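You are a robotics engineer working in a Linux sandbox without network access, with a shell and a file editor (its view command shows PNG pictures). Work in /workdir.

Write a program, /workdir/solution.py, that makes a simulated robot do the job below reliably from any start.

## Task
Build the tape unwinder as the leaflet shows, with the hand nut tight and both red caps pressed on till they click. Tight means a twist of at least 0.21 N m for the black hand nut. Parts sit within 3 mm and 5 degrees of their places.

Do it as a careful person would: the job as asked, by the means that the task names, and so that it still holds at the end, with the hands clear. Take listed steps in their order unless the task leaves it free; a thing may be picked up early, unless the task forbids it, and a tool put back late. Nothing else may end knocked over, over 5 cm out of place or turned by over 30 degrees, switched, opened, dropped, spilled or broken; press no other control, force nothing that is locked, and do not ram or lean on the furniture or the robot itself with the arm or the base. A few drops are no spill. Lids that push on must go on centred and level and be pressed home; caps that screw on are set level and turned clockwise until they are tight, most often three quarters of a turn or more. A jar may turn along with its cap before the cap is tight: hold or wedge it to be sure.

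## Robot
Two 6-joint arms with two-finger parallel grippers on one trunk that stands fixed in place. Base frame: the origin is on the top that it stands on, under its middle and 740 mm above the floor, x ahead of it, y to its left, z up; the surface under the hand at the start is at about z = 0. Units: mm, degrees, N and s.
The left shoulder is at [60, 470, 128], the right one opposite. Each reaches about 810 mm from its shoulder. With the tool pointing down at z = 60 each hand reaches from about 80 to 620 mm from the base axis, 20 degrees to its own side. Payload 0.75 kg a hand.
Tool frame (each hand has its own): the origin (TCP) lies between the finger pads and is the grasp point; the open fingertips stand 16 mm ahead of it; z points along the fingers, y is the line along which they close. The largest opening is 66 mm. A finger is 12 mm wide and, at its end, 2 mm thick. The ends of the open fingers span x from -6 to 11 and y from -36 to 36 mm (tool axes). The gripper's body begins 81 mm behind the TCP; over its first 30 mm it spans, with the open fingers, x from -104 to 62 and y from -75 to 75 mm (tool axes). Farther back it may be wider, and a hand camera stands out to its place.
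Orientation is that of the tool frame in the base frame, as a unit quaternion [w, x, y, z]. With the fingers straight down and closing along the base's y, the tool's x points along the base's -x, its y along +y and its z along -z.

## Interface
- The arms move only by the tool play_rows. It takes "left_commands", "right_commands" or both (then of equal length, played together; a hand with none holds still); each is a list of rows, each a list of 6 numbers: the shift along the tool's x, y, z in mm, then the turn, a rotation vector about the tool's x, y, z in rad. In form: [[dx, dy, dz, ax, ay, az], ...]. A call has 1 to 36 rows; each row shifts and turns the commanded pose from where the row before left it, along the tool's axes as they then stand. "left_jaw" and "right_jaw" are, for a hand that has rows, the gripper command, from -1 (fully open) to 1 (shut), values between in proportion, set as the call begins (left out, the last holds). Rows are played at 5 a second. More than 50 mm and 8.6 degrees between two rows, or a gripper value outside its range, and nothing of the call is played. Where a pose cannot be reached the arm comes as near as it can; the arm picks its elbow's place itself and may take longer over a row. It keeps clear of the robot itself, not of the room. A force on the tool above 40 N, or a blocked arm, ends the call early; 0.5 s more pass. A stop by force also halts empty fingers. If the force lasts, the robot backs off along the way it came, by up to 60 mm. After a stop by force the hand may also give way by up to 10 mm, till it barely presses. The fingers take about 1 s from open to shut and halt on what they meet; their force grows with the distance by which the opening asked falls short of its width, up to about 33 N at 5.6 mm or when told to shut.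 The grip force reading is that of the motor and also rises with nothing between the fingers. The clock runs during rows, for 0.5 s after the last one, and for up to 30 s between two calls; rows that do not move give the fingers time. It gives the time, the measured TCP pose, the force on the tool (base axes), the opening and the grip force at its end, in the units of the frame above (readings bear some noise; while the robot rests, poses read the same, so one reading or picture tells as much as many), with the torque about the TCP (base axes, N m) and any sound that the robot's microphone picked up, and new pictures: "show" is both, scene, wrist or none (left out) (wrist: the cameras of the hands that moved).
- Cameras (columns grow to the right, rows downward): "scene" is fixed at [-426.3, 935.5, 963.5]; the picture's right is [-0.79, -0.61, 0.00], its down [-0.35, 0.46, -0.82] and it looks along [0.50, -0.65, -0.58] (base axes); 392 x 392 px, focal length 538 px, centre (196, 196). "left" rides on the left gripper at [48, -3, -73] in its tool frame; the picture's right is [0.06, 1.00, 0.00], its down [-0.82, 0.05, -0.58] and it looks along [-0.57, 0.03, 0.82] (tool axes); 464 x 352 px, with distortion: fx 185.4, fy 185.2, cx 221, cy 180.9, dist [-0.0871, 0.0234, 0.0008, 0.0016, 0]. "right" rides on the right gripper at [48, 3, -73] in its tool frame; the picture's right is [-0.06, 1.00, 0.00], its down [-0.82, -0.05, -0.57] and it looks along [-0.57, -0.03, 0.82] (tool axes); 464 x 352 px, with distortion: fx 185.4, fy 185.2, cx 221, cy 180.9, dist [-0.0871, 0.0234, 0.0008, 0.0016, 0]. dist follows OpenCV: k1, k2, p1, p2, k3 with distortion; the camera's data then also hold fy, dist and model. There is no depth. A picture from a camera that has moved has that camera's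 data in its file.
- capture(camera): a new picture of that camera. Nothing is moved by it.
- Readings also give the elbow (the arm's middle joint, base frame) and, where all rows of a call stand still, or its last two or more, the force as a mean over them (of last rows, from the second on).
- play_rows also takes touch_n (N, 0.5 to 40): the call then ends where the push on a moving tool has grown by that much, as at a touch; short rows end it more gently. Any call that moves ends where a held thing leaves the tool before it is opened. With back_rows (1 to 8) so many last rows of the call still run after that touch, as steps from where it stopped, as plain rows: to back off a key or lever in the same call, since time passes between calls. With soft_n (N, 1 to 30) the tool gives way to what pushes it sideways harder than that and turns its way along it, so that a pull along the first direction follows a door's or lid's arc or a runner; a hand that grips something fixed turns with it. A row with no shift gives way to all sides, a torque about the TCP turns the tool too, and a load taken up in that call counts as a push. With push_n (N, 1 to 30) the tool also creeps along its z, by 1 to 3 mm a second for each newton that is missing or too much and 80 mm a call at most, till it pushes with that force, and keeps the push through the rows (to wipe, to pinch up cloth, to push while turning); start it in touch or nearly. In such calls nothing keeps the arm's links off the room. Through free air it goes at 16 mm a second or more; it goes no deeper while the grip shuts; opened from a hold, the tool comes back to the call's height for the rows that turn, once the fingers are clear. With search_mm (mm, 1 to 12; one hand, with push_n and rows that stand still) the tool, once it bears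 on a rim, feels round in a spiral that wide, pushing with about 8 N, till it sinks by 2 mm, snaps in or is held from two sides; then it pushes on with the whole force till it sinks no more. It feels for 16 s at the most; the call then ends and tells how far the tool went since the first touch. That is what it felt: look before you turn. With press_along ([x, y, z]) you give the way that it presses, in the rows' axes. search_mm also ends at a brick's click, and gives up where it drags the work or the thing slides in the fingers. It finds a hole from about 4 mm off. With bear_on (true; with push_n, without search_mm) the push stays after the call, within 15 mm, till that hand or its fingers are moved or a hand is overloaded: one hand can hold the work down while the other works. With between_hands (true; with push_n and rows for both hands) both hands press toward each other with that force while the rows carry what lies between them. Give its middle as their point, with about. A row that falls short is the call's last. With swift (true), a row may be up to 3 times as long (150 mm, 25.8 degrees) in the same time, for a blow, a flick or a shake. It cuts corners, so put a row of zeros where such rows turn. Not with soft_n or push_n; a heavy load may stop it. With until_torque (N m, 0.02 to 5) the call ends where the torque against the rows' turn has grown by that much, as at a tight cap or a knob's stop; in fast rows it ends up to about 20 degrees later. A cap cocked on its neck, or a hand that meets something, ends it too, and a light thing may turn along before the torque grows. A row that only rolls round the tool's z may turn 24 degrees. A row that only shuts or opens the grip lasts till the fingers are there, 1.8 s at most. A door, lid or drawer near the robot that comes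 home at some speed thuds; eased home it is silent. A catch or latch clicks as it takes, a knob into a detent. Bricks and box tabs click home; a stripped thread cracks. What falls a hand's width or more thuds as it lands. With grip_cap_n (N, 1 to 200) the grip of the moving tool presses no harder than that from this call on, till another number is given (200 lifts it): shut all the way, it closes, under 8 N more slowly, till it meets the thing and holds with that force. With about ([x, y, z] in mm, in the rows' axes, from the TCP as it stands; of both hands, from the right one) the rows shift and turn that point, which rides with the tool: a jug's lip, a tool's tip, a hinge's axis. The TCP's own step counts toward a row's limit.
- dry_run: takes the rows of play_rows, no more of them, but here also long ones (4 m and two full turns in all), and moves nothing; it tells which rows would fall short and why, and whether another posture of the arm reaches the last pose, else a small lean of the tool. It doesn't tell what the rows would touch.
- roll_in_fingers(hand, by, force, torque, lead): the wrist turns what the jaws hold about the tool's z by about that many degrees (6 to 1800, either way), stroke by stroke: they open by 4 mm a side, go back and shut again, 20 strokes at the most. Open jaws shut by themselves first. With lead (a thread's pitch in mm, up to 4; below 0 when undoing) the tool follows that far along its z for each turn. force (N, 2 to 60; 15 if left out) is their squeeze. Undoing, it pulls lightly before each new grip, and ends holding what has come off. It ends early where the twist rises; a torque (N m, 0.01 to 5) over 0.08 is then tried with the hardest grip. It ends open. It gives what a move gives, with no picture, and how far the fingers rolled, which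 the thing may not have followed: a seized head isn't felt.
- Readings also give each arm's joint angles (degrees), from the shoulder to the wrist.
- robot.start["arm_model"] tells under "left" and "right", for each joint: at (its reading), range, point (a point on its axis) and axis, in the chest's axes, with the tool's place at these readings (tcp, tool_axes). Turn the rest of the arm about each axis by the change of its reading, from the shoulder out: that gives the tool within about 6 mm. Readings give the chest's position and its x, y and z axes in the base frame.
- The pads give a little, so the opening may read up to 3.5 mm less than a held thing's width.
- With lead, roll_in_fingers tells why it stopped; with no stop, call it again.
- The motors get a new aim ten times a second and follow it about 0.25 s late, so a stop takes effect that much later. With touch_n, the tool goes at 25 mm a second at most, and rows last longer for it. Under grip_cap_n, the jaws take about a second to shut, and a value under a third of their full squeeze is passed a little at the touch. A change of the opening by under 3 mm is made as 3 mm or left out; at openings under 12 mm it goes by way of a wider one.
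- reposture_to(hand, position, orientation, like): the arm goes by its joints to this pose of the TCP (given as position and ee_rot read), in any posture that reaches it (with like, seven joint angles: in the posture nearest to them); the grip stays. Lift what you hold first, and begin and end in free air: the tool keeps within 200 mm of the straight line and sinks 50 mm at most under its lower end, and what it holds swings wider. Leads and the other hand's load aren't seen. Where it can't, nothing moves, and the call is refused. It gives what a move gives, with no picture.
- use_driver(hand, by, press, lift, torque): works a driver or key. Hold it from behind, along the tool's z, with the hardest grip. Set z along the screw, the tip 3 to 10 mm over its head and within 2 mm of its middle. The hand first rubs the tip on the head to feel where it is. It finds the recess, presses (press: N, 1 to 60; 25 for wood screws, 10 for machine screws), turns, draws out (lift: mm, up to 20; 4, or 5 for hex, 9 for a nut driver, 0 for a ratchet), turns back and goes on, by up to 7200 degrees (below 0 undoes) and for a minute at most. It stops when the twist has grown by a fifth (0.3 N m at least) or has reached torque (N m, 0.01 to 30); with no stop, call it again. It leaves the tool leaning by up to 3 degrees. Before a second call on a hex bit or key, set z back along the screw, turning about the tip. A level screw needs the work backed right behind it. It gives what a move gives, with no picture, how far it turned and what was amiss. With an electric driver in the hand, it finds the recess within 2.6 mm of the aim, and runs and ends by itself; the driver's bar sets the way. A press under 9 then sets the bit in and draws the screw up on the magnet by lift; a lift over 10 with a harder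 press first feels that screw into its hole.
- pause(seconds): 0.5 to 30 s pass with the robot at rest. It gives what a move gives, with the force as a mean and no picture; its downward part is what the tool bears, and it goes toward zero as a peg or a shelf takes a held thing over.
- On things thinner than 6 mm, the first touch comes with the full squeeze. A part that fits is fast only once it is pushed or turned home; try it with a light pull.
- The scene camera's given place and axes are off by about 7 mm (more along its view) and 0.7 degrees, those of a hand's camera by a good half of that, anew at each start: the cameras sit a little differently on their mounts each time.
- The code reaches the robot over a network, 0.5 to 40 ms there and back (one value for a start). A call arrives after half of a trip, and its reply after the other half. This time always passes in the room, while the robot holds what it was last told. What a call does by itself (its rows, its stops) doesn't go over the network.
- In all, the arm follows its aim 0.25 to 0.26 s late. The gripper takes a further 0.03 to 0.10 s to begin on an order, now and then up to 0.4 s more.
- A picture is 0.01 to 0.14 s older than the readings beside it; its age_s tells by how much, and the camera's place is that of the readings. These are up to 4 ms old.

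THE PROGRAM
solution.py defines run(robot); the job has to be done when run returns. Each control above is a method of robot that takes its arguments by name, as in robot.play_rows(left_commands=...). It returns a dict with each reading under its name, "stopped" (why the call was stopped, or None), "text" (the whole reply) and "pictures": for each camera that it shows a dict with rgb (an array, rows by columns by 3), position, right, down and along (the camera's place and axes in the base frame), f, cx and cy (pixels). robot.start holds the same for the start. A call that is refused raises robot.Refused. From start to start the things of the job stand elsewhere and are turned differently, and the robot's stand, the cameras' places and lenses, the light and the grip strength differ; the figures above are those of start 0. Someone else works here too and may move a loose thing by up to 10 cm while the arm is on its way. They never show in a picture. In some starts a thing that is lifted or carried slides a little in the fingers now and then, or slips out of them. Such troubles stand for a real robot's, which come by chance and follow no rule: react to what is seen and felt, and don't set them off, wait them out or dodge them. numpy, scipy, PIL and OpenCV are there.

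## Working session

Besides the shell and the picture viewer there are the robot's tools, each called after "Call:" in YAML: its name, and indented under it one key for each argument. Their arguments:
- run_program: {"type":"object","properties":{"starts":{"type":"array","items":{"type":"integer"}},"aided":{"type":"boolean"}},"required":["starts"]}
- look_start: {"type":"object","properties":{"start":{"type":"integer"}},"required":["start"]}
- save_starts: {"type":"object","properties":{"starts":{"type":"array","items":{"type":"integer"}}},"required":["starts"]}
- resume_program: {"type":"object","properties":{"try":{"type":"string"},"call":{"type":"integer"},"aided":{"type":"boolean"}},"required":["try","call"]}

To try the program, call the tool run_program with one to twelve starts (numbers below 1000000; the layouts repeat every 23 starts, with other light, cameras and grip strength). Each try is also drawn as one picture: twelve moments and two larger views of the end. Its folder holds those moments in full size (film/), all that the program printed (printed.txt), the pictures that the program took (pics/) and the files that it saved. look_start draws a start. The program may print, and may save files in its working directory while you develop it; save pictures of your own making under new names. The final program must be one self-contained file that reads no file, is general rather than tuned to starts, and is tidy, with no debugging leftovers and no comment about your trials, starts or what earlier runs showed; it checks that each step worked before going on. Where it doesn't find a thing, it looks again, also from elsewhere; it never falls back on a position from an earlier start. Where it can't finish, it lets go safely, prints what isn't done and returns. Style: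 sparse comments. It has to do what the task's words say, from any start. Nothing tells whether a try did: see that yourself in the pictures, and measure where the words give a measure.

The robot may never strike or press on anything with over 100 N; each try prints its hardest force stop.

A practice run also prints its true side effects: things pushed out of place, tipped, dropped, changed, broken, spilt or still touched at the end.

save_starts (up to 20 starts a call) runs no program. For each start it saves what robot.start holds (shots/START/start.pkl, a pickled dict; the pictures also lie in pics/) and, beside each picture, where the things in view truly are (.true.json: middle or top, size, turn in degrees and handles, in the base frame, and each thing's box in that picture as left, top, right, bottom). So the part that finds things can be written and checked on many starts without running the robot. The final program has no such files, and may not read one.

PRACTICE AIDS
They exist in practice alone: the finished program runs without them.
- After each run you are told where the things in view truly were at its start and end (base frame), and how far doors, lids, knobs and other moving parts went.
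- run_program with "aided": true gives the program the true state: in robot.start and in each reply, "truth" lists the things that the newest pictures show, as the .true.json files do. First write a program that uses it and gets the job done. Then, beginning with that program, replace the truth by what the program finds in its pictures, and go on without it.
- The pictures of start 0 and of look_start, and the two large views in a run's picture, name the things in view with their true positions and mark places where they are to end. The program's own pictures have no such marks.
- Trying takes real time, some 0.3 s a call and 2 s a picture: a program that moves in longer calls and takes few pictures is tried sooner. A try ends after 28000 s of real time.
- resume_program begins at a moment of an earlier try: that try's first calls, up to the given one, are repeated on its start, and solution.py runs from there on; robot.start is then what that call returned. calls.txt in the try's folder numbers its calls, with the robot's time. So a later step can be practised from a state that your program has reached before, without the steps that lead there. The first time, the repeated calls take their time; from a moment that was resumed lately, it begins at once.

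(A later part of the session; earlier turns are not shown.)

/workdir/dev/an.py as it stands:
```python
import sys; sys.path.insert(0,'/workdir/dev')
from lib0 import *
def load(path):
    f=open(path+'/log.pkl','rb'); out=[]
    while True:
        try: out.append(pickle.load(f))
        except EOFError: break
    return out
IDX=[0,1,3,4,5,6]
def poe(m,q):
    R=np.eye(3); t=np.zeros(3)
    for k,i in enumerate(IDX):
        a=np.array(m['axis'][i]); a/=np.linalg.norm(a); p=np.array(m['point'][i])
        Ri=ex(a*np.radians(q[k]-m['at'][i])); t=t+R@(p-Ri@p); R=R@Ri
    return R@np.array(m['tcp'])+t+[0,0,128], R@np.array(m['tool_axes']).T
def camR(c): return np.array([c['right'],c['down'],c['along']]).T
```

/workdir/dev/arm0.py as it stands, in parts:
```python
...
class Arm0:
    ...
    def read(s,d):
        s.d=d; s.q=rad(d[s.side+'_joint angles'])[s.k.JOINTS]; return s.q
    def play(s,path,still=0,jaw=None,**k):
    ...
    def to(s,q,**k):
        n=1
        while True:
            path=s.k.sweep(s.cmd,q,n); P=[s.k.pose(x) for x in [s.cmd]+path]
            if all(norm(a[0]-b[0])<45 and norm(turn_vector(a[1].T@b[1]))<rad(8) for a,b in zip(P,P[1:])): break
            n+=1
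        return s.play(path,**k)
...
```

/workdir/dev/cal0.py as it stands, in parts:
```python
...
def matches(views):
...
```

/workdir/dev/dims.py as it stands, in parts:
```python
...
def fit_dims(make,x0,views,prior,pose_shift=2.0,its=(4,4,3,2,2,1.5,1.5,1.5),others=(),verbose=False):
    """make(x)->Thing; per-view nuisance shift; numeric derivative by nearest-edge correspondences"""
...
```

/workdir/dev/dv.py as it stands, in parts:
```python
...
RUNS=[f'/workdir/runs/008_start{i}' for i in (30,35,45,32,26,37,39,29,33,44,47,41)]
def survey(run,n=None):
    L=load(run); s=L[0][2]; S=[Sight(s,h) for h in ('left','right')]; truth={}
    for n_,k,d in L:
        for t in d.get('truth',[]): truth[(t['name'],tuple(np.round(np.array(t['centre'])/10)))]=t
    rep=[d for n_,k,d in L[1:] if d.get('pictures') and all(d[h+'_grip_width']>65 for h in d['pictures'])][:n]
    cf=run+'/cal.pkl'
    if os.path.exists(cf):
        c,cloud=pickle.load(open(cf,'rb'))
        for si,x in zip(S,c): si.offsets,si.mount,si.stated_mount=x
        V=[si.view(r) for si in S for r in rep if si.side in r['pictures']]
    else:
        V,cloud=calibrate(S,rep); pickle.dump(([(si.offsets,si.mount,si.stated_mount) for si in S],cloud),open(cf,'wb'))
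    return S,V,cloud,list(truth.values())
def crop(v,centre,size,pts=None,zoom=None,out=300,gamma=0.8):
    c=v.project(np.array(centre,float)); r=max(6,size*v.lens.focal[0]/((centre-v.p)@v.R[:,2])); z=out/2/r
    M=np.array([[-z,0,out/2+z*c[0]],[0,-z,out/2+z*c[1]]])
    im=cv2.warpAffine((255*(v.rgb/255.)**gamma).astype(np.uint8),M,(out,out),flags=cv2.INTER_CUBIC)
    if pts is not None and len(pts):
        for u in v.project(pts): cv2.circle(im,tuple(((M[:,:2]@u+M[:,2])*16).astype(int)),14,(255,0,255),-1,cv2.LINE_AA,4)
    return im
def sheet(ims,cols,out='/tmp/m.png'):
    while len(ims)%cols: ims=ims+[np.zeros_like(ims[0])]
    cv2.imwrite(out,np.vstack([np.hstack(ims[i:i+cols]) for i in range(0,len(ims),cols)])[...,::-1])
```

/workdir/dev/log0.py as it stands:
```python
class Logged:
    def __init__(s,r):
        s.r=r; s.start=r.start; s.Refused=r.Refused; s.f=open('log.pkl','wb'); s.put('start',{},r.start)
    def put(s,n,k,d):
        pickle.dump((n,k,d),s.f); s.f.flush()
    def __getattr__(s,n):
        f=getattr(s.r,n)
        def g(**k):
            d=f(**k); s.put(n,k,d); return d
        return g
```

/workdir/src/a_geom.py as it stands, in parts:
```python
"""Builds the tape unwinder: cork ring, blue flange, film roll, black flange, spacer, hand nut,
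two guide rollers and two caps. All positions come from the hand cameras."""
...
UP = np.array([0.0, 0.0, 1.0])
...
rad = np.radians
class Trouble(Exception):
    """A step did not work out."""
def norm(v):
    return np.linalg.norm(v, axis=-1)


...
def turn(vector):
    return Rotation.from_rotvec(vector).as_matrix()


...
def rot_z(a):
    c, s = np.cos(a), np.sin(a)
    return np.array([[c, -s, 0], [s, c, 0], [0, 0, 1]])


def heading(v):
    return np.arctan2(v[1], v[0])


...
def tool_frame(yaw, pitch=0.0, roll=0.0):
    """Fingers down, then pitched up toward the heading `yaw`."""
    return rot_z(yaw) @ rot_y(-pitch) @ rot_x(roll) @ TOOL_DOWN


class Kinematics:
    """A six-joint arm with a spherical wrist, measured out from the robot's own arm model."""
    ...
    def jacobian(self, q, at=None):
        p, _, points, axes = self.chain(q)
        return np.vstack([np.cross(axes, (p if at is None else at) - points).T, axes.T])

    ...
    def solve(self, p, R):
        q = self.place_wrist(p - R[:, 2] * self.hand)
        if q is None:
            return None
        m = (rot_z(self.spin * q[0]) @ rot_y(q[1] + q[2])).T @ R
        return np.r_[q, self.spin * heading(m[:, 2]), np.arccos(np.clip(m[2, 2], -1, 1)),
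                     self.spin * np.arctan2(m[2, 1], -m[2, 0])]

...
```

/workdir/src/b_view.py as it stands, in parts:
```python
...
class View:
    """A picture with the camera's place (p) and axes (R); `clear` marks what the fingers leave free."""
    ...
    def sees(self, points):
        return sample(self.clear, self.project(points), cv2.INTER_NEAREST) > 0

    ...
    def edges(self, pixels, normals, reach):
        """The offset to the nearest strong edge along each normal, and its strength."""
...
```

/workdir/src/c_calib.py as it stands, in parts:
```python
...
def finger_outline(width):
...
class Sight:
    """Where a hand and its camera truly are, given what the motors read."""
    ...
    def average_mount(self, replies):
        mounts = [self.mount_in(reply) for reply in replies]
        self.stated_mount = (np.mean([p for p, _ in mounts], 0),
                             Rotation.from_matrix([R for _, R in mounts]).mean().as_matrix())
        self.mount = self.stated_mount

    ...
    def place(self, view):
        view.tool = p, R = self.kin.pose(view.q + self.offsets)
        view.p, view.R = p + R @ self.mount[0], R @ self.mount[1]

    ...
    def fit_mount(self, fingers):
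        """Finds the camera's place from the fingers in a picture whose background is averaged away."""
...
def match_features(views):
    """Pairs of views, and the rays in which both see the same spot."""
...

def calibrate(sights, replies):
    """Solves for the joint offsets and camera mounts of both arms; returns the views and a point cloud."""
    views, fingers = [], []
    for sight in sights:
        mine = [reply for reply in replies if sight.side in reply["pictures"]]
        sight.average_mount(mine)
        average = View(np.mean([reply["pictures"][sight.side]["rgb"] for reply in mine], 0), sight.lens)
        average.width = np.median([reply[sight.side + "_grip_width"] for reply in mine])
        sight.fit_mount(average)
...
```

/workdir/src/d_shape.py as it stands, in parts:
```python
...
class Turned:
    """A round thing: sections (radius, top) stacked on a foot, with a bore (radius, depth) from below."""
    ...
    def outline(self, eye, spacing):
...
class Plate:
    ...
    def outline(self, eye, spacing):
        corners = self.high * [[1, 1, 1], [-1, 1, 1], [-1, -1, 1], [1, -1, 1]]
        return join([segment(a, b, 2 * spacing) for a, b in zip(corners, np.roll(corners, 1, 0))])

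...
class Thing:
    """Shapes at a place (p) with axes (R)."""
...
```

View /tmp/m.png

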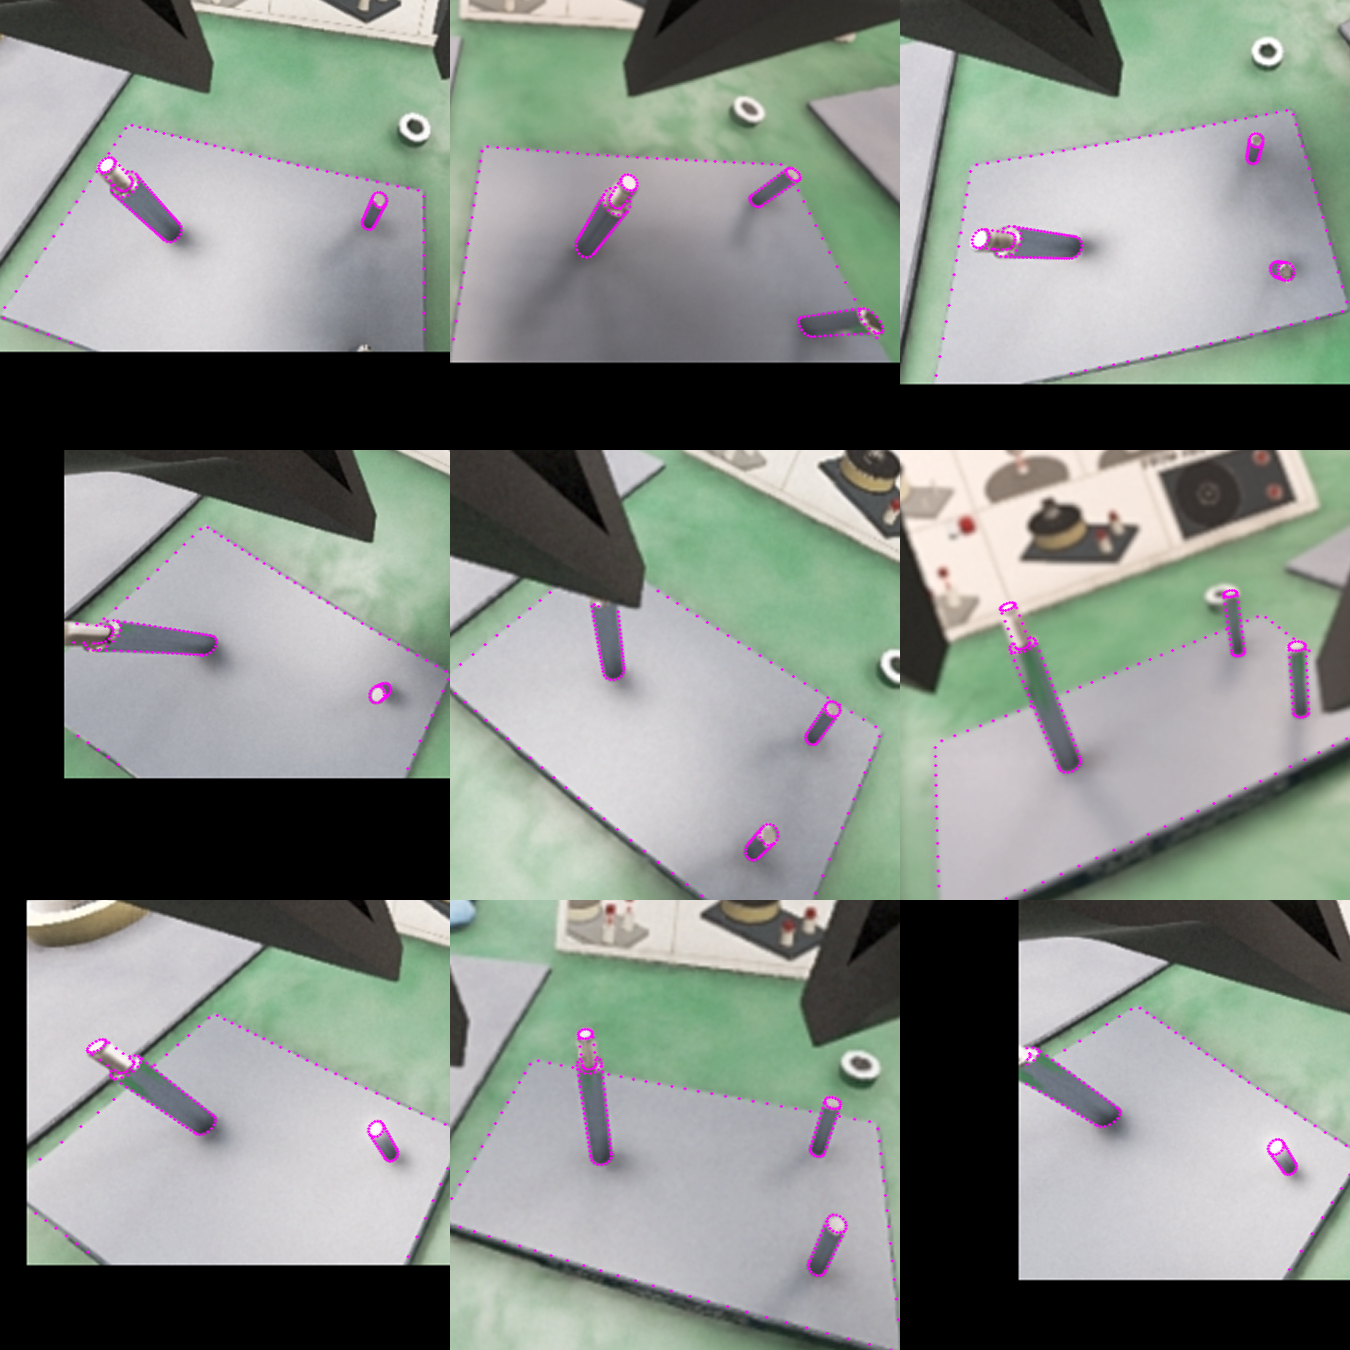

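```bash
cd /workdir && cat > /tmp/t3.py <<'E'
exec(open('/workdir/dev/dv.py').read())
import sys
names=sys.argv[1].split(',')
rows={n:[] for n in names}
for run in RUNS:
    S,V,cloud,truth=survey(run)
    for t in truth:
        for n in names:
            if n in t['name']:
                c=np.array(t['centre']); r=t['size'][0]/2
                for v in V:
                    if v.sees(c+np.array([[r,0,0],[-r,0,0],[0,r,0],[0,-r,0]])).all():
                        d=norm(v.p-c); el=np.degrees(np.arcsin((v.p-c)[2]/d))
                        rows[n].append((d,el,crop(v,c,max(r*1.15,20),out=330,gamma=0.6),run,t))
ims=[]
for n in names:
    for lo,hi in ((0,35),(35,45),(45,60),(60,90)):
        L=sorted([r for r in rows[n] if lo<r[1]<=hi],key=lambda r:r[0])
        print(n,lo,[(int(r[0]),r[3][-2:]) for r in L[:1]])
        ims.append(L[0][2] if L else np.zeros((330,330,3),np.uint8))
sheet(ims,4)
E
python3 /tmp/t3.py "blue,black fl,film,cork"
```

```text
blue 0 [(464, '45')]
blue 35 [(295, '45')]
blue 45 [(251, '32')]
blue 60 [(232, '37')]
black fl 0 [(441, '41')]
black fl 35 [(304, '32')]
black fl 45 [(247, '37')]
black fl 60 [(196, '33')]
film 0 [(423, '44')]
film 35 [(301, '33')]
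film 45 [(284, '37')]
film 60 [(206, '32')]
cork 0 [(398, '44')]
cork 35 [(326, '37')]
cork 45 [(256, '29')]
cork 60 [(229, '35')]
```

View /tmp/m.png

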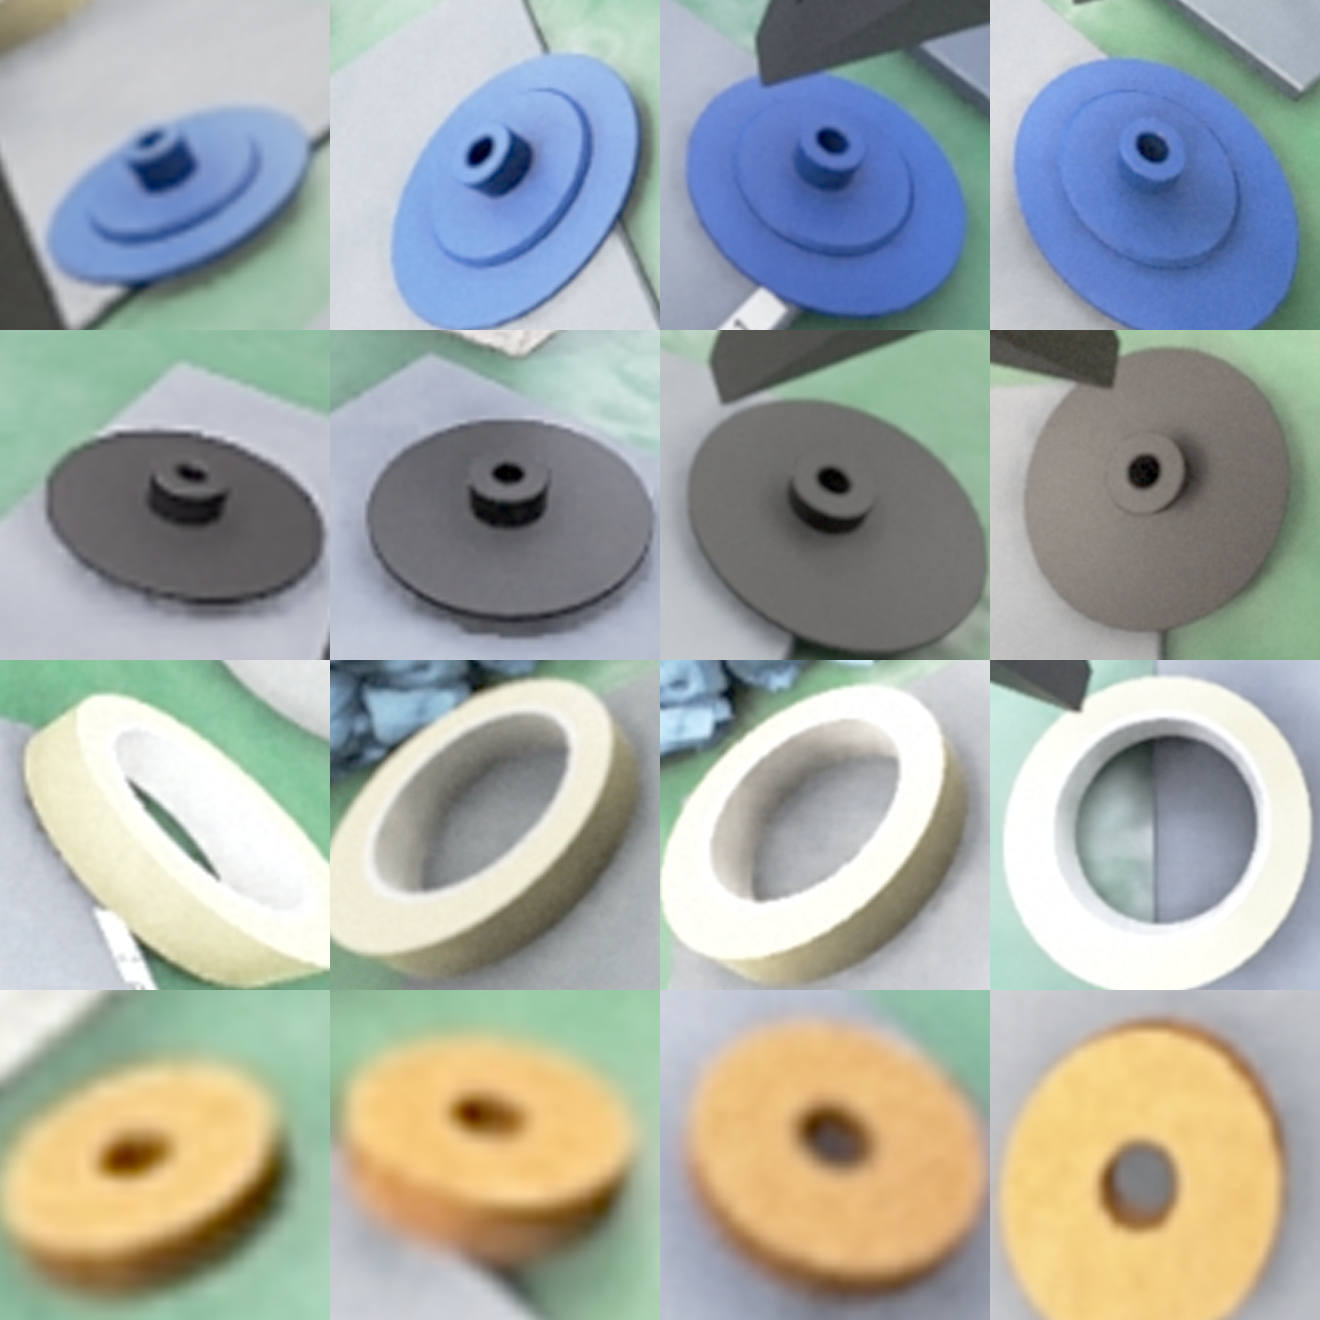

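```bash
cd /workdir && cat > /tmp/t4.py <<'E'
exec(open('/workdir/dev/dims.py').read())
def pose(x,h):
    R=turn(np.r_[rad(x[3:5]),0]); return x[:3]-R[:,2]*h/2,R
M={
'blue flange':(lambda x:Thing([Turned([(x[5],x[6]),(x[7],x[8]),(x[9],27)],x[10])],*pose(x,27)),[58,3,37.5,9,12,6.5],[1,2,1,2,1,1]),
'black flange':(lambda x:Thing([Turned([(37,x[6]),(x[5],x[7]),(x[8],25)],x[9])],*pose(x,25)),[58,8,11,16,6.5],[1,2,2,1,1]),
'film roll':(lambda x:Thing([Turned([(x[5],x[6])],x[7])],*pose(x,30)),[55,30,38],[1,1,1]),
'cork brake ring':(lambda x:Thing([Turned([(x[5],x[6])],x[7])],*pose(x,12)),[23,12,6.5],[1,1,1]),
}
ims=[]
for name,(make,d0,sd0) in M.items():
    print(name); k=0
    for run in RUNS:
        S,V,cloud,truth=survey(run)
        for t in truth:
            if t['name']!=name: continue
            c=np.array(t['centre'])
            vs=[v for v in V if v.sees(c[None])[0] and norm(v.p-c)<360]
            if len(vs)<4: continue
            best=None
            for a in (np.arange(12)*np.pi/6 if t['tilt'] else [0]):
                x0=np.r_[c,t['tilt']*np.cos(a),t['tilt']*np.sin(a),d0]; th=make(x0); sc=[]
                for v in vs:
                    P,T=th.outline(v)
                    if len(P)>5: pix,nor,_=v.outline(P,T); o,st=v.edges(pix,nor,3); sc.append(np.mean(np.minimum(st,20)*np.exp(-o**2/4)))
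                if best is None or np.mean(sc)>best[0]: best=np.mean(sc),x0
            x,sd,sh=fit_dims(make,best[1],vs,[3,3,3,2,2]+sd0,its=(4,4,3,3,2,2,1.5,1.5,1.5))
            print(len(vs),t['tilt'],x[:3]-c,round(norm(x[3:5]),1),x[5:])
            if k<4:
                v,s=min(zip(vs,sh),key=lambda a:norm(a[0].p-c)+3*(a[0].p-c)[2]); th=make(x); th.p+=s; ims.append(crop(v,c,t['size'][0]*.6,th.outline(v)[0],out=330)); k+=1
sheet(ims,4)
E
python3 /tmp/t4.py
```

```text
blue flange
10 0 [ 0.95  1.47 -1.51] 0.5 [58.26  3.3  37.37  9.79 12.55  6.13]
6 8 [-0.94  0.85  0.22] 7.7 [57.69  4.53 37.56  8.6  12.52  6.44]
11 0 [-0.52 -2.14 -0.41] 0.8 [58.29  2.56 37.37  8.28 12.5   6.22]
7 0 [ 2.25 -1.68 -0.97] 1.5 [57.99  3.09 36.83  7.21 11.35  6.26]
6 0 [ 1.28 -1.93 -1.79] 0.8 [58.29  2.   36.98  7.71 12.16  6.44]
7 0 [2.1  0.53 0.16] 0.7 [57.74  3.4  36.85  5.08 11.92  6.16]
4 0 [-0.97  0.76 -1.84] 0.5 [58.1   3.66 37.79  8.24 12.28  6.09]
11 0 [-0.78 -1.48 -1.66] 0.9 [58.39  2.09 37.37  9.7  12.61  5.77]
4 0 [-1.33  0.33 -0.67] 1.3 [58.74  3.91 37.04  8.09 10.69  6.84]
6 0 [ 0.48 -1.16  0.17] 1.4 [58.32  1.18 37.47  8.41 12.63  6.27]
7 0 [ 1.48 -2.03  0.74] 1.9 [57.7   0.97 36.29  6.21 11.37  6.36]
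black flange
4 0 [ 1.39  0.91 -0.21] 0.6 [57.89  6.18  8.1  14.77  6.35]
9 11 [0.3  3.31 0.88] 11.3 [57.82  9.16  9.18 15.34  6.4 ]
4 2 [-4.39 -1.7  -0.45] 2.0 [57.73  9.37  9.75 15.35  6.56]
8 0 [ 3.03 -3.18 -0.38] 0.7 [57.91  9.37  9.37 15.33  6.74]
6 0 [ 1.35 -0.88 -2.41] 0.5 [57.98  8.82  8.84 15.21  6.62]
4 0 [ 0.08 -0.22 -1.99] 0.7 [58.1   9.82  9.84 15.51  6.64]
5 0 [-3.01 -0.71 -1.71] 1.1 [58.02  8.93  9.31 15.25  6.2 ]
5 0 [0.71 1.71 1.02] 6.0 [58.75  7.31  9.36 16.04  6.87]
6 0 [-0.74 -2.08  1.27] 0.3 [57.79  9.49  9.63 15.18  6.56]
9 0 [-0.61 -1.12  0.05] 1.2 [58.08  4.76  9.73 15.28  5.69]
film roll
4 7 [-2.22  2.11  0.92] 6.6 [55.56 28.54 37.59]
5 6 [ 0.76 -1.96  1.84] 5.5 [55.24 28.4  37.5 ]
5 0 [ 1.84 -2.41  1.11] 0.3 [55.34 28.47 37.67]
5 0 [-0.21 -0.79  0.65] 0.4 [55.4  28.35 37.83]
4 0 [ 3.09 -0.22  1.31] 0.3 [55.3  28.09 37.47]
5 7 [-1.19  2.11 -2.06] 6.2 [56.17 27.78 37.93]
6 0 [ 0.41 -1.01  0.58] 0.4 [55.57 28.   37.5 ]
5 0 [ 1.7  -1.31  1.61] 1.6 [55.29 32.69 37.31]
6 5 [-2.92  0.69  0.3 ] 5.4 [55.15 28.41 37.51]
5 0 [ 0.8  -1.    1.94] 0.6 [55.65 28.19 37.66]
4 0 [ 2.16 -2.52 -0.52] 1.2 [55.92 28.21 37.53]
cork brake ring
5 0 [1.55 1.6  0.1 ] 1.0 [22.96 10.76  6.27]
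4 0 [-1.72  1.38 -0.3 ] 0.6 [22.87 10.97  6.45]
10 12 [ 3.48 -1.3   0.25] 11.0 [22.85 10.79  6.15]
7 0 [-0.92  3.44  1.4 ] 0.7 [22.55 10.18  5.91]
9 0 [-0.61 -1.06  0.09] 0.6 [22.84 10.37  6.01]
7 0 [-1.3   3.38  2.07] 0.7 [22.55 10.73  6.14]
```

```bash
cd /workdir
cat > dev/e6.py <<'E'
def run(robot):
    robot=Logged(robot)
    A=Arm0(robot,'right'); rng=np.random.default_rng(0); out=[]
    a=heading(np.array([250,440]))
    q0=A.k.solve(np.array([300.,-30,200]),tool_frame(a,0,0))
    A.to(q0,still=2)
    p0,R0=A.k.pose(q0); qu=A.k.solve(p0+UP*20,R0); print(np.degrees(qu-q0))
    sg=np.sign(qu-q0); sg[[0,3,5]]=1
    pats={'vert4':(qu-q0,5),'vert1':(qu-q0,1),'vert10':(qu-q0,20),'joint5':(sg*rad([.8,2,2,1.5,1.5,1.5]),5),'joint1':(sg*rad([.8,2,2,1.5,1.5,1.5]),1),'joint2':(sg*rad([.8,2,2,1.5,1.5,1.5]),2),'joint12':(sg*rad([.8,2,2,1.5,1.5,1.5]),12)}
    for name,(dq,n) in pats.items():
        for k in range(10):
            q=q0+rad(rng.uniform(-.2,.2,6))
            path=[q+dq,q+dq,q+dq]+[q+dq*(1-(i+1)/n) for i in range(n)]
            d=A.play(path,still=2)
            out.append((name,q,A.q,np.array(d['right_position']),np.array(d['right_ee_rot'])))
    pickle.dump(out,open('out.pkl','wb'))
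E
cat src/a_geom.py dev/arm0.py dev/log0.py dev/e6.py > solution.py
```

```text
(no output)
```

Call:
run_program:
  starts: [0,1]
  aided: true

```text
start 0: the program ran to its end; ended at 203 s after 71 calls; force stops 0; side effects: none; picture: runs/009_start0/film.png
truly, at the start (base frame, mm): unwinder base middle [303.0, -33.0, 55.0], turned -91.0 degrees; cork brake ring middle [381.0, 412.0, 6.0], turned 128.0 degrees; blue flange middle [236.0, 400.0, 20.0], turned -143.0 degrees; film roll middle [411.0, 318.0, 23.0], turned -89.0 degrees; black flange middle [451.0, -424.0, 21.0], turned -16.0 degrees; spacer collar middle [410.0, -139.0, 6.0], turned 92.0 degrees; guide roller middle [212.0, -189.0, 16.0], turned -40.0 degrees; guide roller middle [284.0, -219.0, 20.0], turned 3.0 degrees; black hand nut middle [272.0, -307.0, 17.0], turned -179.0 degrees; post cap middle [220.0, -464.0, 16.0], turned -3.0 degrees; post cap middle [276.0, -451.0, 16.0], turned -77.0 degrees; roller kit board middle [329.0, -367.0, 4.0], turned -77.0 degrees; flange kit board middle [349.0, 247.0, 4.0], turned -89.0 degrees; anti-static t-shirt middle [602.0, 372.0, 44.0], its own corners (two of the hem, then the upper outer ends) [[508.0, 364.0, 4.0], [613.0, 392.0, 2.0], [521.0, 243.0, 12.0], [532.0, 432.0, 1.0]], the middle of its top edge [712.0, 340.0, 5.0], 12% lying open
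truly, at the end (base frame, mm): unwinder base middle [303.0, -33.0, 55.0], turned -91.0 degrees; cork brake ring middle [381.0, 412.0, 6.0], turned 128.0 degrees; blue flange middle [236.0, 400.0, 20.0], turned -143.0 degrees; film roll middle [411.0, 318.0, 23.0], turned -89.0 degrees; black flange middle [451.0, -424.0, 21.0], turned -16.0 degrees; spacer collar middle [410.0, -139.0, 6.0], turned 92.0 degrees; guide roller middle [212.0, -189.0, 16.0], turned -40.0 degrees; guide roller middle [284.0, -219.0, 20.0], turned 3.0 degrees; black hand nut middle [272.0, -307.0, 17.0], turned -179.0 degrees; post cap middle [220.0, -464.0, 16.0], turned -3.0 degrees; post cap middle [276.0, -451.0, 16.0], turned -77.0 degrees; leaflet middle [605.0, -94.0, 133.0], turned -90.0 degrees; flange kit board middle [349.0, 247.0, 4.0], turned -89.0 degrees; roller kit board middle [329.0, -367.0, 4.0], turned -77.0 degrees; anti-static t-shirt middle [602.0, 372.0, 44.0], its own corners (two of the hem, then the upper outer ends) [[508.0, 364.0, 4.0], [613.0, 392.0, 2.0], [521.0, 243.0, 12.0], [532.0, 432.0, 1.0]], the middle of its top edge [712.0, 340.0, 5.0], 12% lying open
[ 0.00000000e+00  1.18478806e+00 -5.90930623e+00 -2.40639657e-17
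  4.72451816e+00 -7.95138670e-16]

start 1: the program ran to its end; ended at 201 s after 71 calls; force stops 0; side effects: none; picture: runs/009_start1/film.png
truly, at the start (base frame, mm): unwinder base middle [274.0, 73.0, 55.0], turned -96.0 degrees; cork brake ring middle [214.0, 519.0, 14.0], turned -151.0 degrees; blue flange middle [212.0, 312.0, 22.0], turned 71.0 degrees; film roll middle [368.0, 526.0, 23.0], turned 61.0 degrees; black flange middle [467.0, -324.0, 21.0], turned 39.0 degrees; spacer collar middle [397.0, 308.0, 14.0], turned -104.0 degrees; guide roller middle [390.0, 127.0, 16.0], turned 126.0 degrees; guide roller middle [290.0, -85.0, 24.0], turned 123.0 degrees; black hand nut middle [417.0, -26.0, 9.0], turned -8.0 degrees; post cap middle [179.0, -180.0, 8.0], turned 161.0 degrees; post cap middle [281.0, -291.0, 16.0], turned -89.0 degrees; roller kit board middle [350.0, -220.0, 4.0], turned -89.0 degrees; leaflet middle [606.0, 83.0, 133.0], turned -88.0 degrees; flange kit board middle [310.0, 422.0, 4.0], turned -89.0 degrees
truly, at the end (base frame, mm): unwinder base middle [274.0, 73.0, 55.0], turned -96.0 degrees; cork brake ring middle [214.0, 519.0, 14.0], turned -151.0 degrees; blue flange middle [212.0, 312.0, 22.0], turned 71.0 degrees; film roll middle [368.0, 526.0, 23.0], turned 61.0 degrees; black flange middle [467.0, -324.0, 21.0], turned 39.0 degrees; spacer collar middle [397.0, 308.0, 14.0], turned -104.0 degrees; guide roller middle [390.0, 127.0, 16.0], turned 126.0 degrees; guide roller middle [290.0, -85.0, 24.0], turned 123.0 degrees; black hand nut middle [417.0, -26.0, 9.0], turned -8.0 degrees; post cap middle [179.0, -180.0, 8.0], turned 161.0 degrees; post cap middle [281.0, -291.0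, 16.0], turned -89.0 degrees; roller kit board middle [350.0, -220.0, 4.0], turned -89.0 degrees; leaflet middle [606.0, 83.0, 133.0], turned -88.0 degrees; flange kit board middle [310.0, 422.0, 4.0], turned -89.0 degrees
[ 0.00000000e+00  1.18402954e+00 -5.90563612e+00 -3.70614098e-16
  4.72160658e+00  4.77083202e-15]
```

```bash
cd /workdir && cat > /tmp/t5.py <<'E'
exec(open('/workdir/dev/dv.py').read())
import sys
for run in sys.argv[1:]:
    out=pickle.load(open(run+'/out.pkl','rb')); k=Kinematics(load(run)[0][2],'right')
    for name in dict.fromkeys(o[0] for o in out):
        O=[o for o in out if o[0]==name][1:]
        e=np.degrees([o[2]-o[1] for o in O]); ep=np.array([o[3]-k.pose(o[1])[0] for o in O])
        print(f'{name:8s}',e.mean(0),e.std(0),ep.mean(0),ep.std(0))
E
python3 /tmp/t5.py runs/009_start0 runs/009_start1
```

```text
vert4    [ 0.13  1.61 -0.76 -0.64  0.55  0.06] [0.07 0.11 0.38 0.14 0.24 0.08] [  1.85   1.43 -10.28] [0.89 0.47 1.54]
vert1    [ 0.1   1.74 -0.78 -0.59  0.53 -0.08] [0.13 0.25 0.43 0.13 0.32 0.09] [  2.31   1.55 -11.28] [0.83 0.65 1.58]
vert10   [ 0.2   1.52 -0.56 -0.75  0.45 -0.03] [0.1  0.15 0.29 0.07 0.21 0.1 ] [  1.64   1.22 -10.35] [0.52 0.39 1.35]
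joint5   [ 0.42  1.71 -0.39 -0.59  0.34  0.23] [0.1  0.15 0.31 0.11 0.16 0.14] [ -0.45   2.56 -12.8 ] [0.44 0.45 0.52]
joint1   [ 0.48  1.81 -0.61 -0.58  0.52  0.33] [0.08 0.29 0.51 0.08 0.31 0.1 ] [ -0.82   2.72 -12.59] [0.52 0.84 0.38]
joint2   [ 0.41  1.79 -0.57 -0.53  0.52  0.32] [0.09 0.17 0.32 0.09 0.23 0.14] [ -0.52   2.46 -12.74] [0.4  0.65 1.05]
joint12  [ 0.63  1.55 -0.   -0.65  0.13  0.3 ] [0.11 0.15 0.31 0.15 0.24 0.12] [ -2.15   2.83 -13.67] [0.55 0.39 1.19]
vert4    [ 0.06  1.2  -0.75 -0.28  0.49  0.06] [0.06 0.14 0.34 0.1  0.25 0.1 ] [ 1.18  1.44 -6.48] [0.76 0.32 1.64]
vert1    [ 0.01  1.19 -0.58 -0.29  0.5   0.03] [0.1  0.17 0.4  0.1  0.19 0.09] [ 1.53  0.65 -7.4 ] [0.83 0.74 0.9 ]
vert10   [ 0.08  1.22 -0.55 -0.32  0.43 -0.04] [0.08 0.22 0.45 0.1  0.25 0.11] [ 1.07  1.13 -7.89] [0.52 0.77 1.21]
joint5   [ 0.34  1.43 -0.72 -0.14  0.51  0.35] [0.09 0.19 0.33 0.08 0.22 0.15] [-1.19  2.89 -8.73] [0.74 0.45 0.53]
joint1   [ 0.26  1.7  -1.21 -0.14  0.75  0.27] [0.08 0.22 0.37 0.07 0.2  0.14] [-0.3   3.19 -8.68] [0.9  0.5  0.45]
joint2   [ 0.28  1.37 -0.57 -0.14  0.47  0.29] [0.07 0.25 0.52 0.1  0.33 0.13] [-0.99  2.46 -8.95] [0.32 0.69 0.59]
joint12  [ 0.47  1.36 -0.39 -0.18  0.37  0.4 ] [0.08 0.14 0.26 0.12 0.19 0.15] [-2.32  2.94 -9.84] [0.59 0.32 0.6 ]
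```

```bash
cd /workdir
python3 - <<'E'
s=open('src/c_calib.py').read()
i=s.index('def calibrate(')
new='''class Calibration:
    """Solves for the joint offsets and camera mounts of both arms from what their cameras see."""
    SPREAD = np.tile(np.r_[rad([1, 0.5, 0.5, 3, 3, 3]), [5] * 3, rad([0.3] * 3)], 2)

    def __init__(self, sights, replies):
        self.sights, self.views, self.fingers = sights, [], []
        for sight in sights:
            mine = [reply for reply in replies if sight.side in reply["pictures"]]
            sight.average_mount(mine)
            average = View(np.mean([reply["pictures"][sight.side]["rgb"] for reply in mine], 0), sight.lens)
            average.width = np.median([reply[sight.side + "_grip_width"] for reply in mine])
            sight.fit_mount(average)
            self.fingers.append(average)
            self.views += [sight.view(reply) for reply in mine]
        self.x = np.concatenate([np.r_[s.offsets, s.mount[0] - s.stated_mount[0], 0, 0, 0] for s in sights])
        self.matches = match_features(self.views)
        for iteration in range(18):
            self.advance(np.linalg.solve(*self.equations(max(0.4, 10 * 0.7 ** iteration))))
        if np.sum(np.abs(self.misses()[0]) < 0.4) < 300:
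            raise Trouble("the hand cameras could not be calibrated")

    def effect(self, view):
        """How the unknowns shift and turn the view's camera."""
        effect, at = np.zeros((6, 24)), 12 * self.sights.index(view.sight)
        effect[:, at:at + 6] = view.sight.kin.jacobian(view.q + view.sight.offsets, view.p)
        effect[:3, at + 6:at + 9] = effect[3:, at + 9:at + 12] = view.tool[1]
        return effect

    def ray_pairs(self):
        first, second, a, b = self.matches
        places, axes = np.array([v.p for v in self.views]), np.array([v.R for v in self.views])
        return (places[first], places[second] - places[first],
                np.einsum("nij,nj->ni", axes[first], a), np.einsum("nij,nj->ni", axes[second], b))

    def misses(self):
        """By how many pixels matched rays pass each other, and the slopes of that."""
        _, gap, a, b = self.ray_pairs()
        across, effect = np.cross(a, b), np.array([self.effect(view) for view in self.views])
        scale = self.sights[0].lens.focal[0] / np.hypot(norm(np.cross(gap, a)), norm(np.cross(gap, b)))
        slopes = (np.einsum("nk,nkx->nx", np.c_[-across, np.cross(a, np.cross(b, gap))], effect[self.matches[0]])
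                  + np.einsum("nk,nkx->nx", np.c_[across, np.cross(b, np.cross(gap, a))], effect[self.matches[1]]))
        return np.sum(gap * across, 1) * scale, slopes * scale[:, None]

    def equations(self, tolerance):
        miss, slopes = self.misses()
        weight = 1 / (1 + (miss / tolerance) ** 2) ** 2 / (1.5 * tolerance) ** 2
        H = slopes.T @ (slopes * weight[:, None]) + np.diag(self.SPREAD ** -2)
        g = -slopes.T @ (weight * miss) - self.x / self.SPREAD ** 2
        for at, sight, average in zip((slice(6, 12), slice(18, 24)), self.sights, self.fingers):
            average.p, average.R = sight.mount
            finger_H, finger_g = average.equations(*finger_outline(average.width), average.p, 2)
            H[at, at] += finger_H
            g[at] -= finger_g
        return H, g

    def advance(self, step):
        self.x += step
        for sight, x in zip(self.sights, self.x.reshape(2, 12)):
            sight.offsets = x[:6].copy()
            sight.mount = sight.stated_mount[0] + x[6:9], turn(x[9:]) @ sight.stated_mount[1]
        for view in self.views:
            view.sight.place(view)

    def refine(self, base, views):
        """Adds the edges of the unwinder's base, whose size and height are known, and moves it along."""
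        for reach in (4, 4, 3, 3, 2, 2, 1.5, 1.5, 1.5):
            H, g = (np.pad(term, (0, 3)) for term in self.equations(0.4))
            for view in views:
                view.sight.place(view)
                edge_H, edge_g = view.equations(*base.outline(view), view.p, reach)
                lever = view.p - base.p
                slide = np.array([[1, 0, 0, 0, 0, 0], [0, 1, 0, 0, 0, 0], [-lever[1], lever[0], 0, 0, 0, 1]]).T
                effect = np.c_[-self.effect(view), slide]
                H += effect.T @ edge_H @ effect
                g += effect.T @ edge_g
            step = np.linalg.solve(H + 1e-6 * np.eye(27), g)
            self.advance(step[:24])
            base.p, base.R = base.p + [step[24], step[25], 0], rot_z(step[26]) @ base.R

    def cloud(self):
        origin, gap, a, b = self.ray_pairs()
        across = np.cross(a, b)
        depth = np.sum(np.cross(gap, b) * across, 1) / np.maximum(norm(across), 1e-6) ** 2
        return (origin + a * depth[:, None])[(np.abs(self.misses()[0]) < 0.5) & (norm(across) > 0.2) & (depth > 0)]
'''
open('src/c_calib.py','w').write(s[:i]+new)
s=open('dev/dv.py').read()
i=s.index('def survey('); j=s.index('def crop(')
s=s[:i]+'''def survey(run,n=None):
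    L=load(run); s=L[0][2]; S=[Sight(s,h) for h in ('left','right')]; truth={}
    for n_,k,d in L:
        for t in d.get('truth',[]): truth[(t['name'],tuple(np.round(np.array(t['centre'])/10)))]=t
    rep=[d for n_,k,d in L[1:] if d.get('pictures') and all(d[h+'_grip_width']>65 for h in d['pictures'])][:n]
    cf=run+'/cal2.pkl'
    if os.path.exists(cf):
        C=Calibration.__new__(Calibration); C.sights=S
        C.x,C.matches,sm,fg=pickle.load(open(cf,'rb'))
        C.fingers=[]
        for si,m,(rgb,w) in zip(S,sm,fg):
            si.stated_mount=m; C.fingers.append(View(rgb,si.lens)); C.fingers[-1].width=w
        C.views=[]; C.advance(0*C.x)
        C.views=[si.view(r) for si in S for r in rep if si.side in r['pictures']]
    else:
        C=Calibration(S,rep); pickle.dump((C.x,C.matches,[si.stated_mount for si in S],[(f.rgb.astype(np.float32),f.width) for f in C.fingers]),open(cf,'wb'))
    return S,C.views,C,list(truth.values())
def tget(truth,name): return [t for t in truth if t['name']==name]
'''+s[j:]
open('dev/dv.py','w').write(s)
E
rm -f runs/*/cal.pkl
cat > /tmp/t6.py <<'E'
exec(open('/workdir/dev/dims.py').read())
def make(x):
    px,py,pz,yaw,L,W,top,sx,sr,sh,tr,tt,qx,qy,qr,qh=x
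    return Thing([Plate(L,W,0,top),Turned([(sr,sh-top),(tr,tt-top)],foot=(sx,0,top)),Turned([(qr,qh-top)],foot=(qx,qy,top)),Turned([(qr,qh-top)],foot=(qx,-qy,top))],(px,py,pz),rot_z(rad(yaw)))
for run in ['/workdir/runs/006_start0','/workdir/runs/006_start2']+RUNS:
    S,V,C,truth=survey(run)
    b=tget(truth,'unwinder base')[0]
    c=np.array(b['centre'])
    vs=[v for v in V if v.sees(c[None])[0] and norm(v.p-c)<450]
    x0=np.array([c[0],c[1],0,b['yaw'],219.4,118.6,15.5,-40,5.9,90,3.5,110,75,32,3.9,57])
    base=make(x0); t=time.time(); xa=C.x.copy(); C.refine(base,vs); t=time.time()-t
    x1=x0.copy(); x1[:2]=base.p[:2]; x1[3]=np.degrees(heading(base.R[:,0]))
    x,sd,sh=fit_dims(make,x1,vs,[3,3,3,2,1,1,.01,5,1,4,1,4,5,4,1,4],its=(2,2,1.5,1.5,1.5))
    print(len(vs),round(t,1),x[:4]-x0[:4],x[4:],sh.std(0),np.degrees(C.x[[0,1,2,12,13,14]]))
E
python3 /tmp/t6.py
```

```text
41 2.1 [-2.49 -0.01  0.36  0.12] [218.65 118.39  15.5  -40.57   5.8   89.39   3.25 109.34  75.04  32.2    3.84  56.61] [0.41 0.65 0.86] [-0.09 -0.54  0.83  0.27 -0.28  0.15]
41 1.7 [ 2.03  0.62 -0.21  0.97] [219.34 118.4   15.5  -40.19   5.85  90.23   3.51 109.94  75.62  32.23   3.9   56.84] [0.52 1.04 0.95] [-1.46  0.18 -0.41  1.23  0.2   0.07]
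9 0.3 [ 1.58  1.64 -0.32  0.42] [219.32 118.38  15.5  -40.7    5.81  89.62   3.45 109.74  75.29  32.19   3.8   57.05] [0.42 0.33 0.89] [ 1.05  0.21 -0.21  1.1   0.27 -0.24]
9 0.3 [-0.35  2.67 -0.02  0.65] [219.42 118.11  15.5  -40.68   5.7   89.33   3.46 109.58  74.44  32.07   3.74  56.82] [0.57 1.18 1.1 ] [-0.03  0.19 -0.46 -1.68 -0.31 -0.01]
11 0.3 [-2.39 -1.25 -0.28 -0.49] [219.58 118.24  15.5  -39.88   5.77  90.24   3.2  109.8   75.46  32.08   3.71  56.8 ] [0.31 0.5  0.71] [-0.07 -0.06 -0.18  0.14  0.07 -0.04]
14 0.3 [ 2.62 -2.79 -0.4  -0.03] [219.01 118.29  15.5  -40.19   5.87  90.19   3.38 109.69  75.19  32.13   3.78  56.89] [0.35 0.62 0.85] [-1.17  0.03 -0.5   1.34  0.17 -0.21]
9 0.2 [ 2.01 -0.7  -0.71  0.49] [218.59 117.9   15.5  -39.47   5.8   90.17   3.35 110.11  75.21  32.16   3.85  56.75] [0.66 0.78 1.16] [-1.73 -0.06 -0.17  0.8   0.4   0.08]
9 0.3 [ 1.87  1.04 -0.22  0.12] [219.92 117.98  15.5  -40.18   5.75  89.15   3.43 109.5   75.34  32.12   3.8   56.72] [0.4  0.79 1.08] [ 1.   -0.09  0.2  -0.08  0.2  -0.22]
10 0.3 [ 2.29  3.42 -0.58  0.86] [219.4  117.84  15.5  -40.06   5.66  89.79   3.58 109.67  74.93  32.1    3.78  57.12] [0.72 0.62 1.24] [-0.65  0.15  0.07 -0.45  0.33 -0.44]
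11 0.3 [-1.91 -0.77 -0.15 -0.17] [219.97 118.47  15.5  -39.79   5.62  89.6    3.53 109.74  75.51  32.12   3.64  56.91] [0.42 0.42 0.64] [-0.21 -0.13 -0.    0.43  0.34 -0.43]
11 0.3 [ 1.09 -0.56 -0.28  0.01] [219.88 117.76  15.5  -40.89   5.81  90.82   3.42 110.29  73.93  31.63   3.77  57.34] [0.52 0.56 0.98] [ 0.37 -0.18  0.16 -0.47 -0.13 -0.13]
9 0.2 [-0.32  4.32 -0.33  0.53] [219.71 117.67  15.5  -39.61   5.8   90.21   3.09 109.34  75.52  32.09   3.78  56.8 ] [0.22 0.45 0.72] [-0.72 -0.02  0.39  1.22  0.08 -0.08]
10 0.2 [ 0.37 -1.68 -0.1  -0.25] [220.23 118.18  15.5  -40.08   5.72  89.55   3.58 109.41  75.19  32.2    3.77  56.81] [0.54 0.8  1.1 ] [-0.44 -0.34 -0.    0.1  -0.68  0.62]
9 0.2 [-1.47 -3.93 -0.48 -0.58] [219.64 118.22  15.5  -40.5    5.85  90.36   3.65 110.33  75.28  32.29   3.81  56.63] [0.51 0.89 0.74] [-0.12 -0.11 -0.1  -0.15  0.1   0.07]
```

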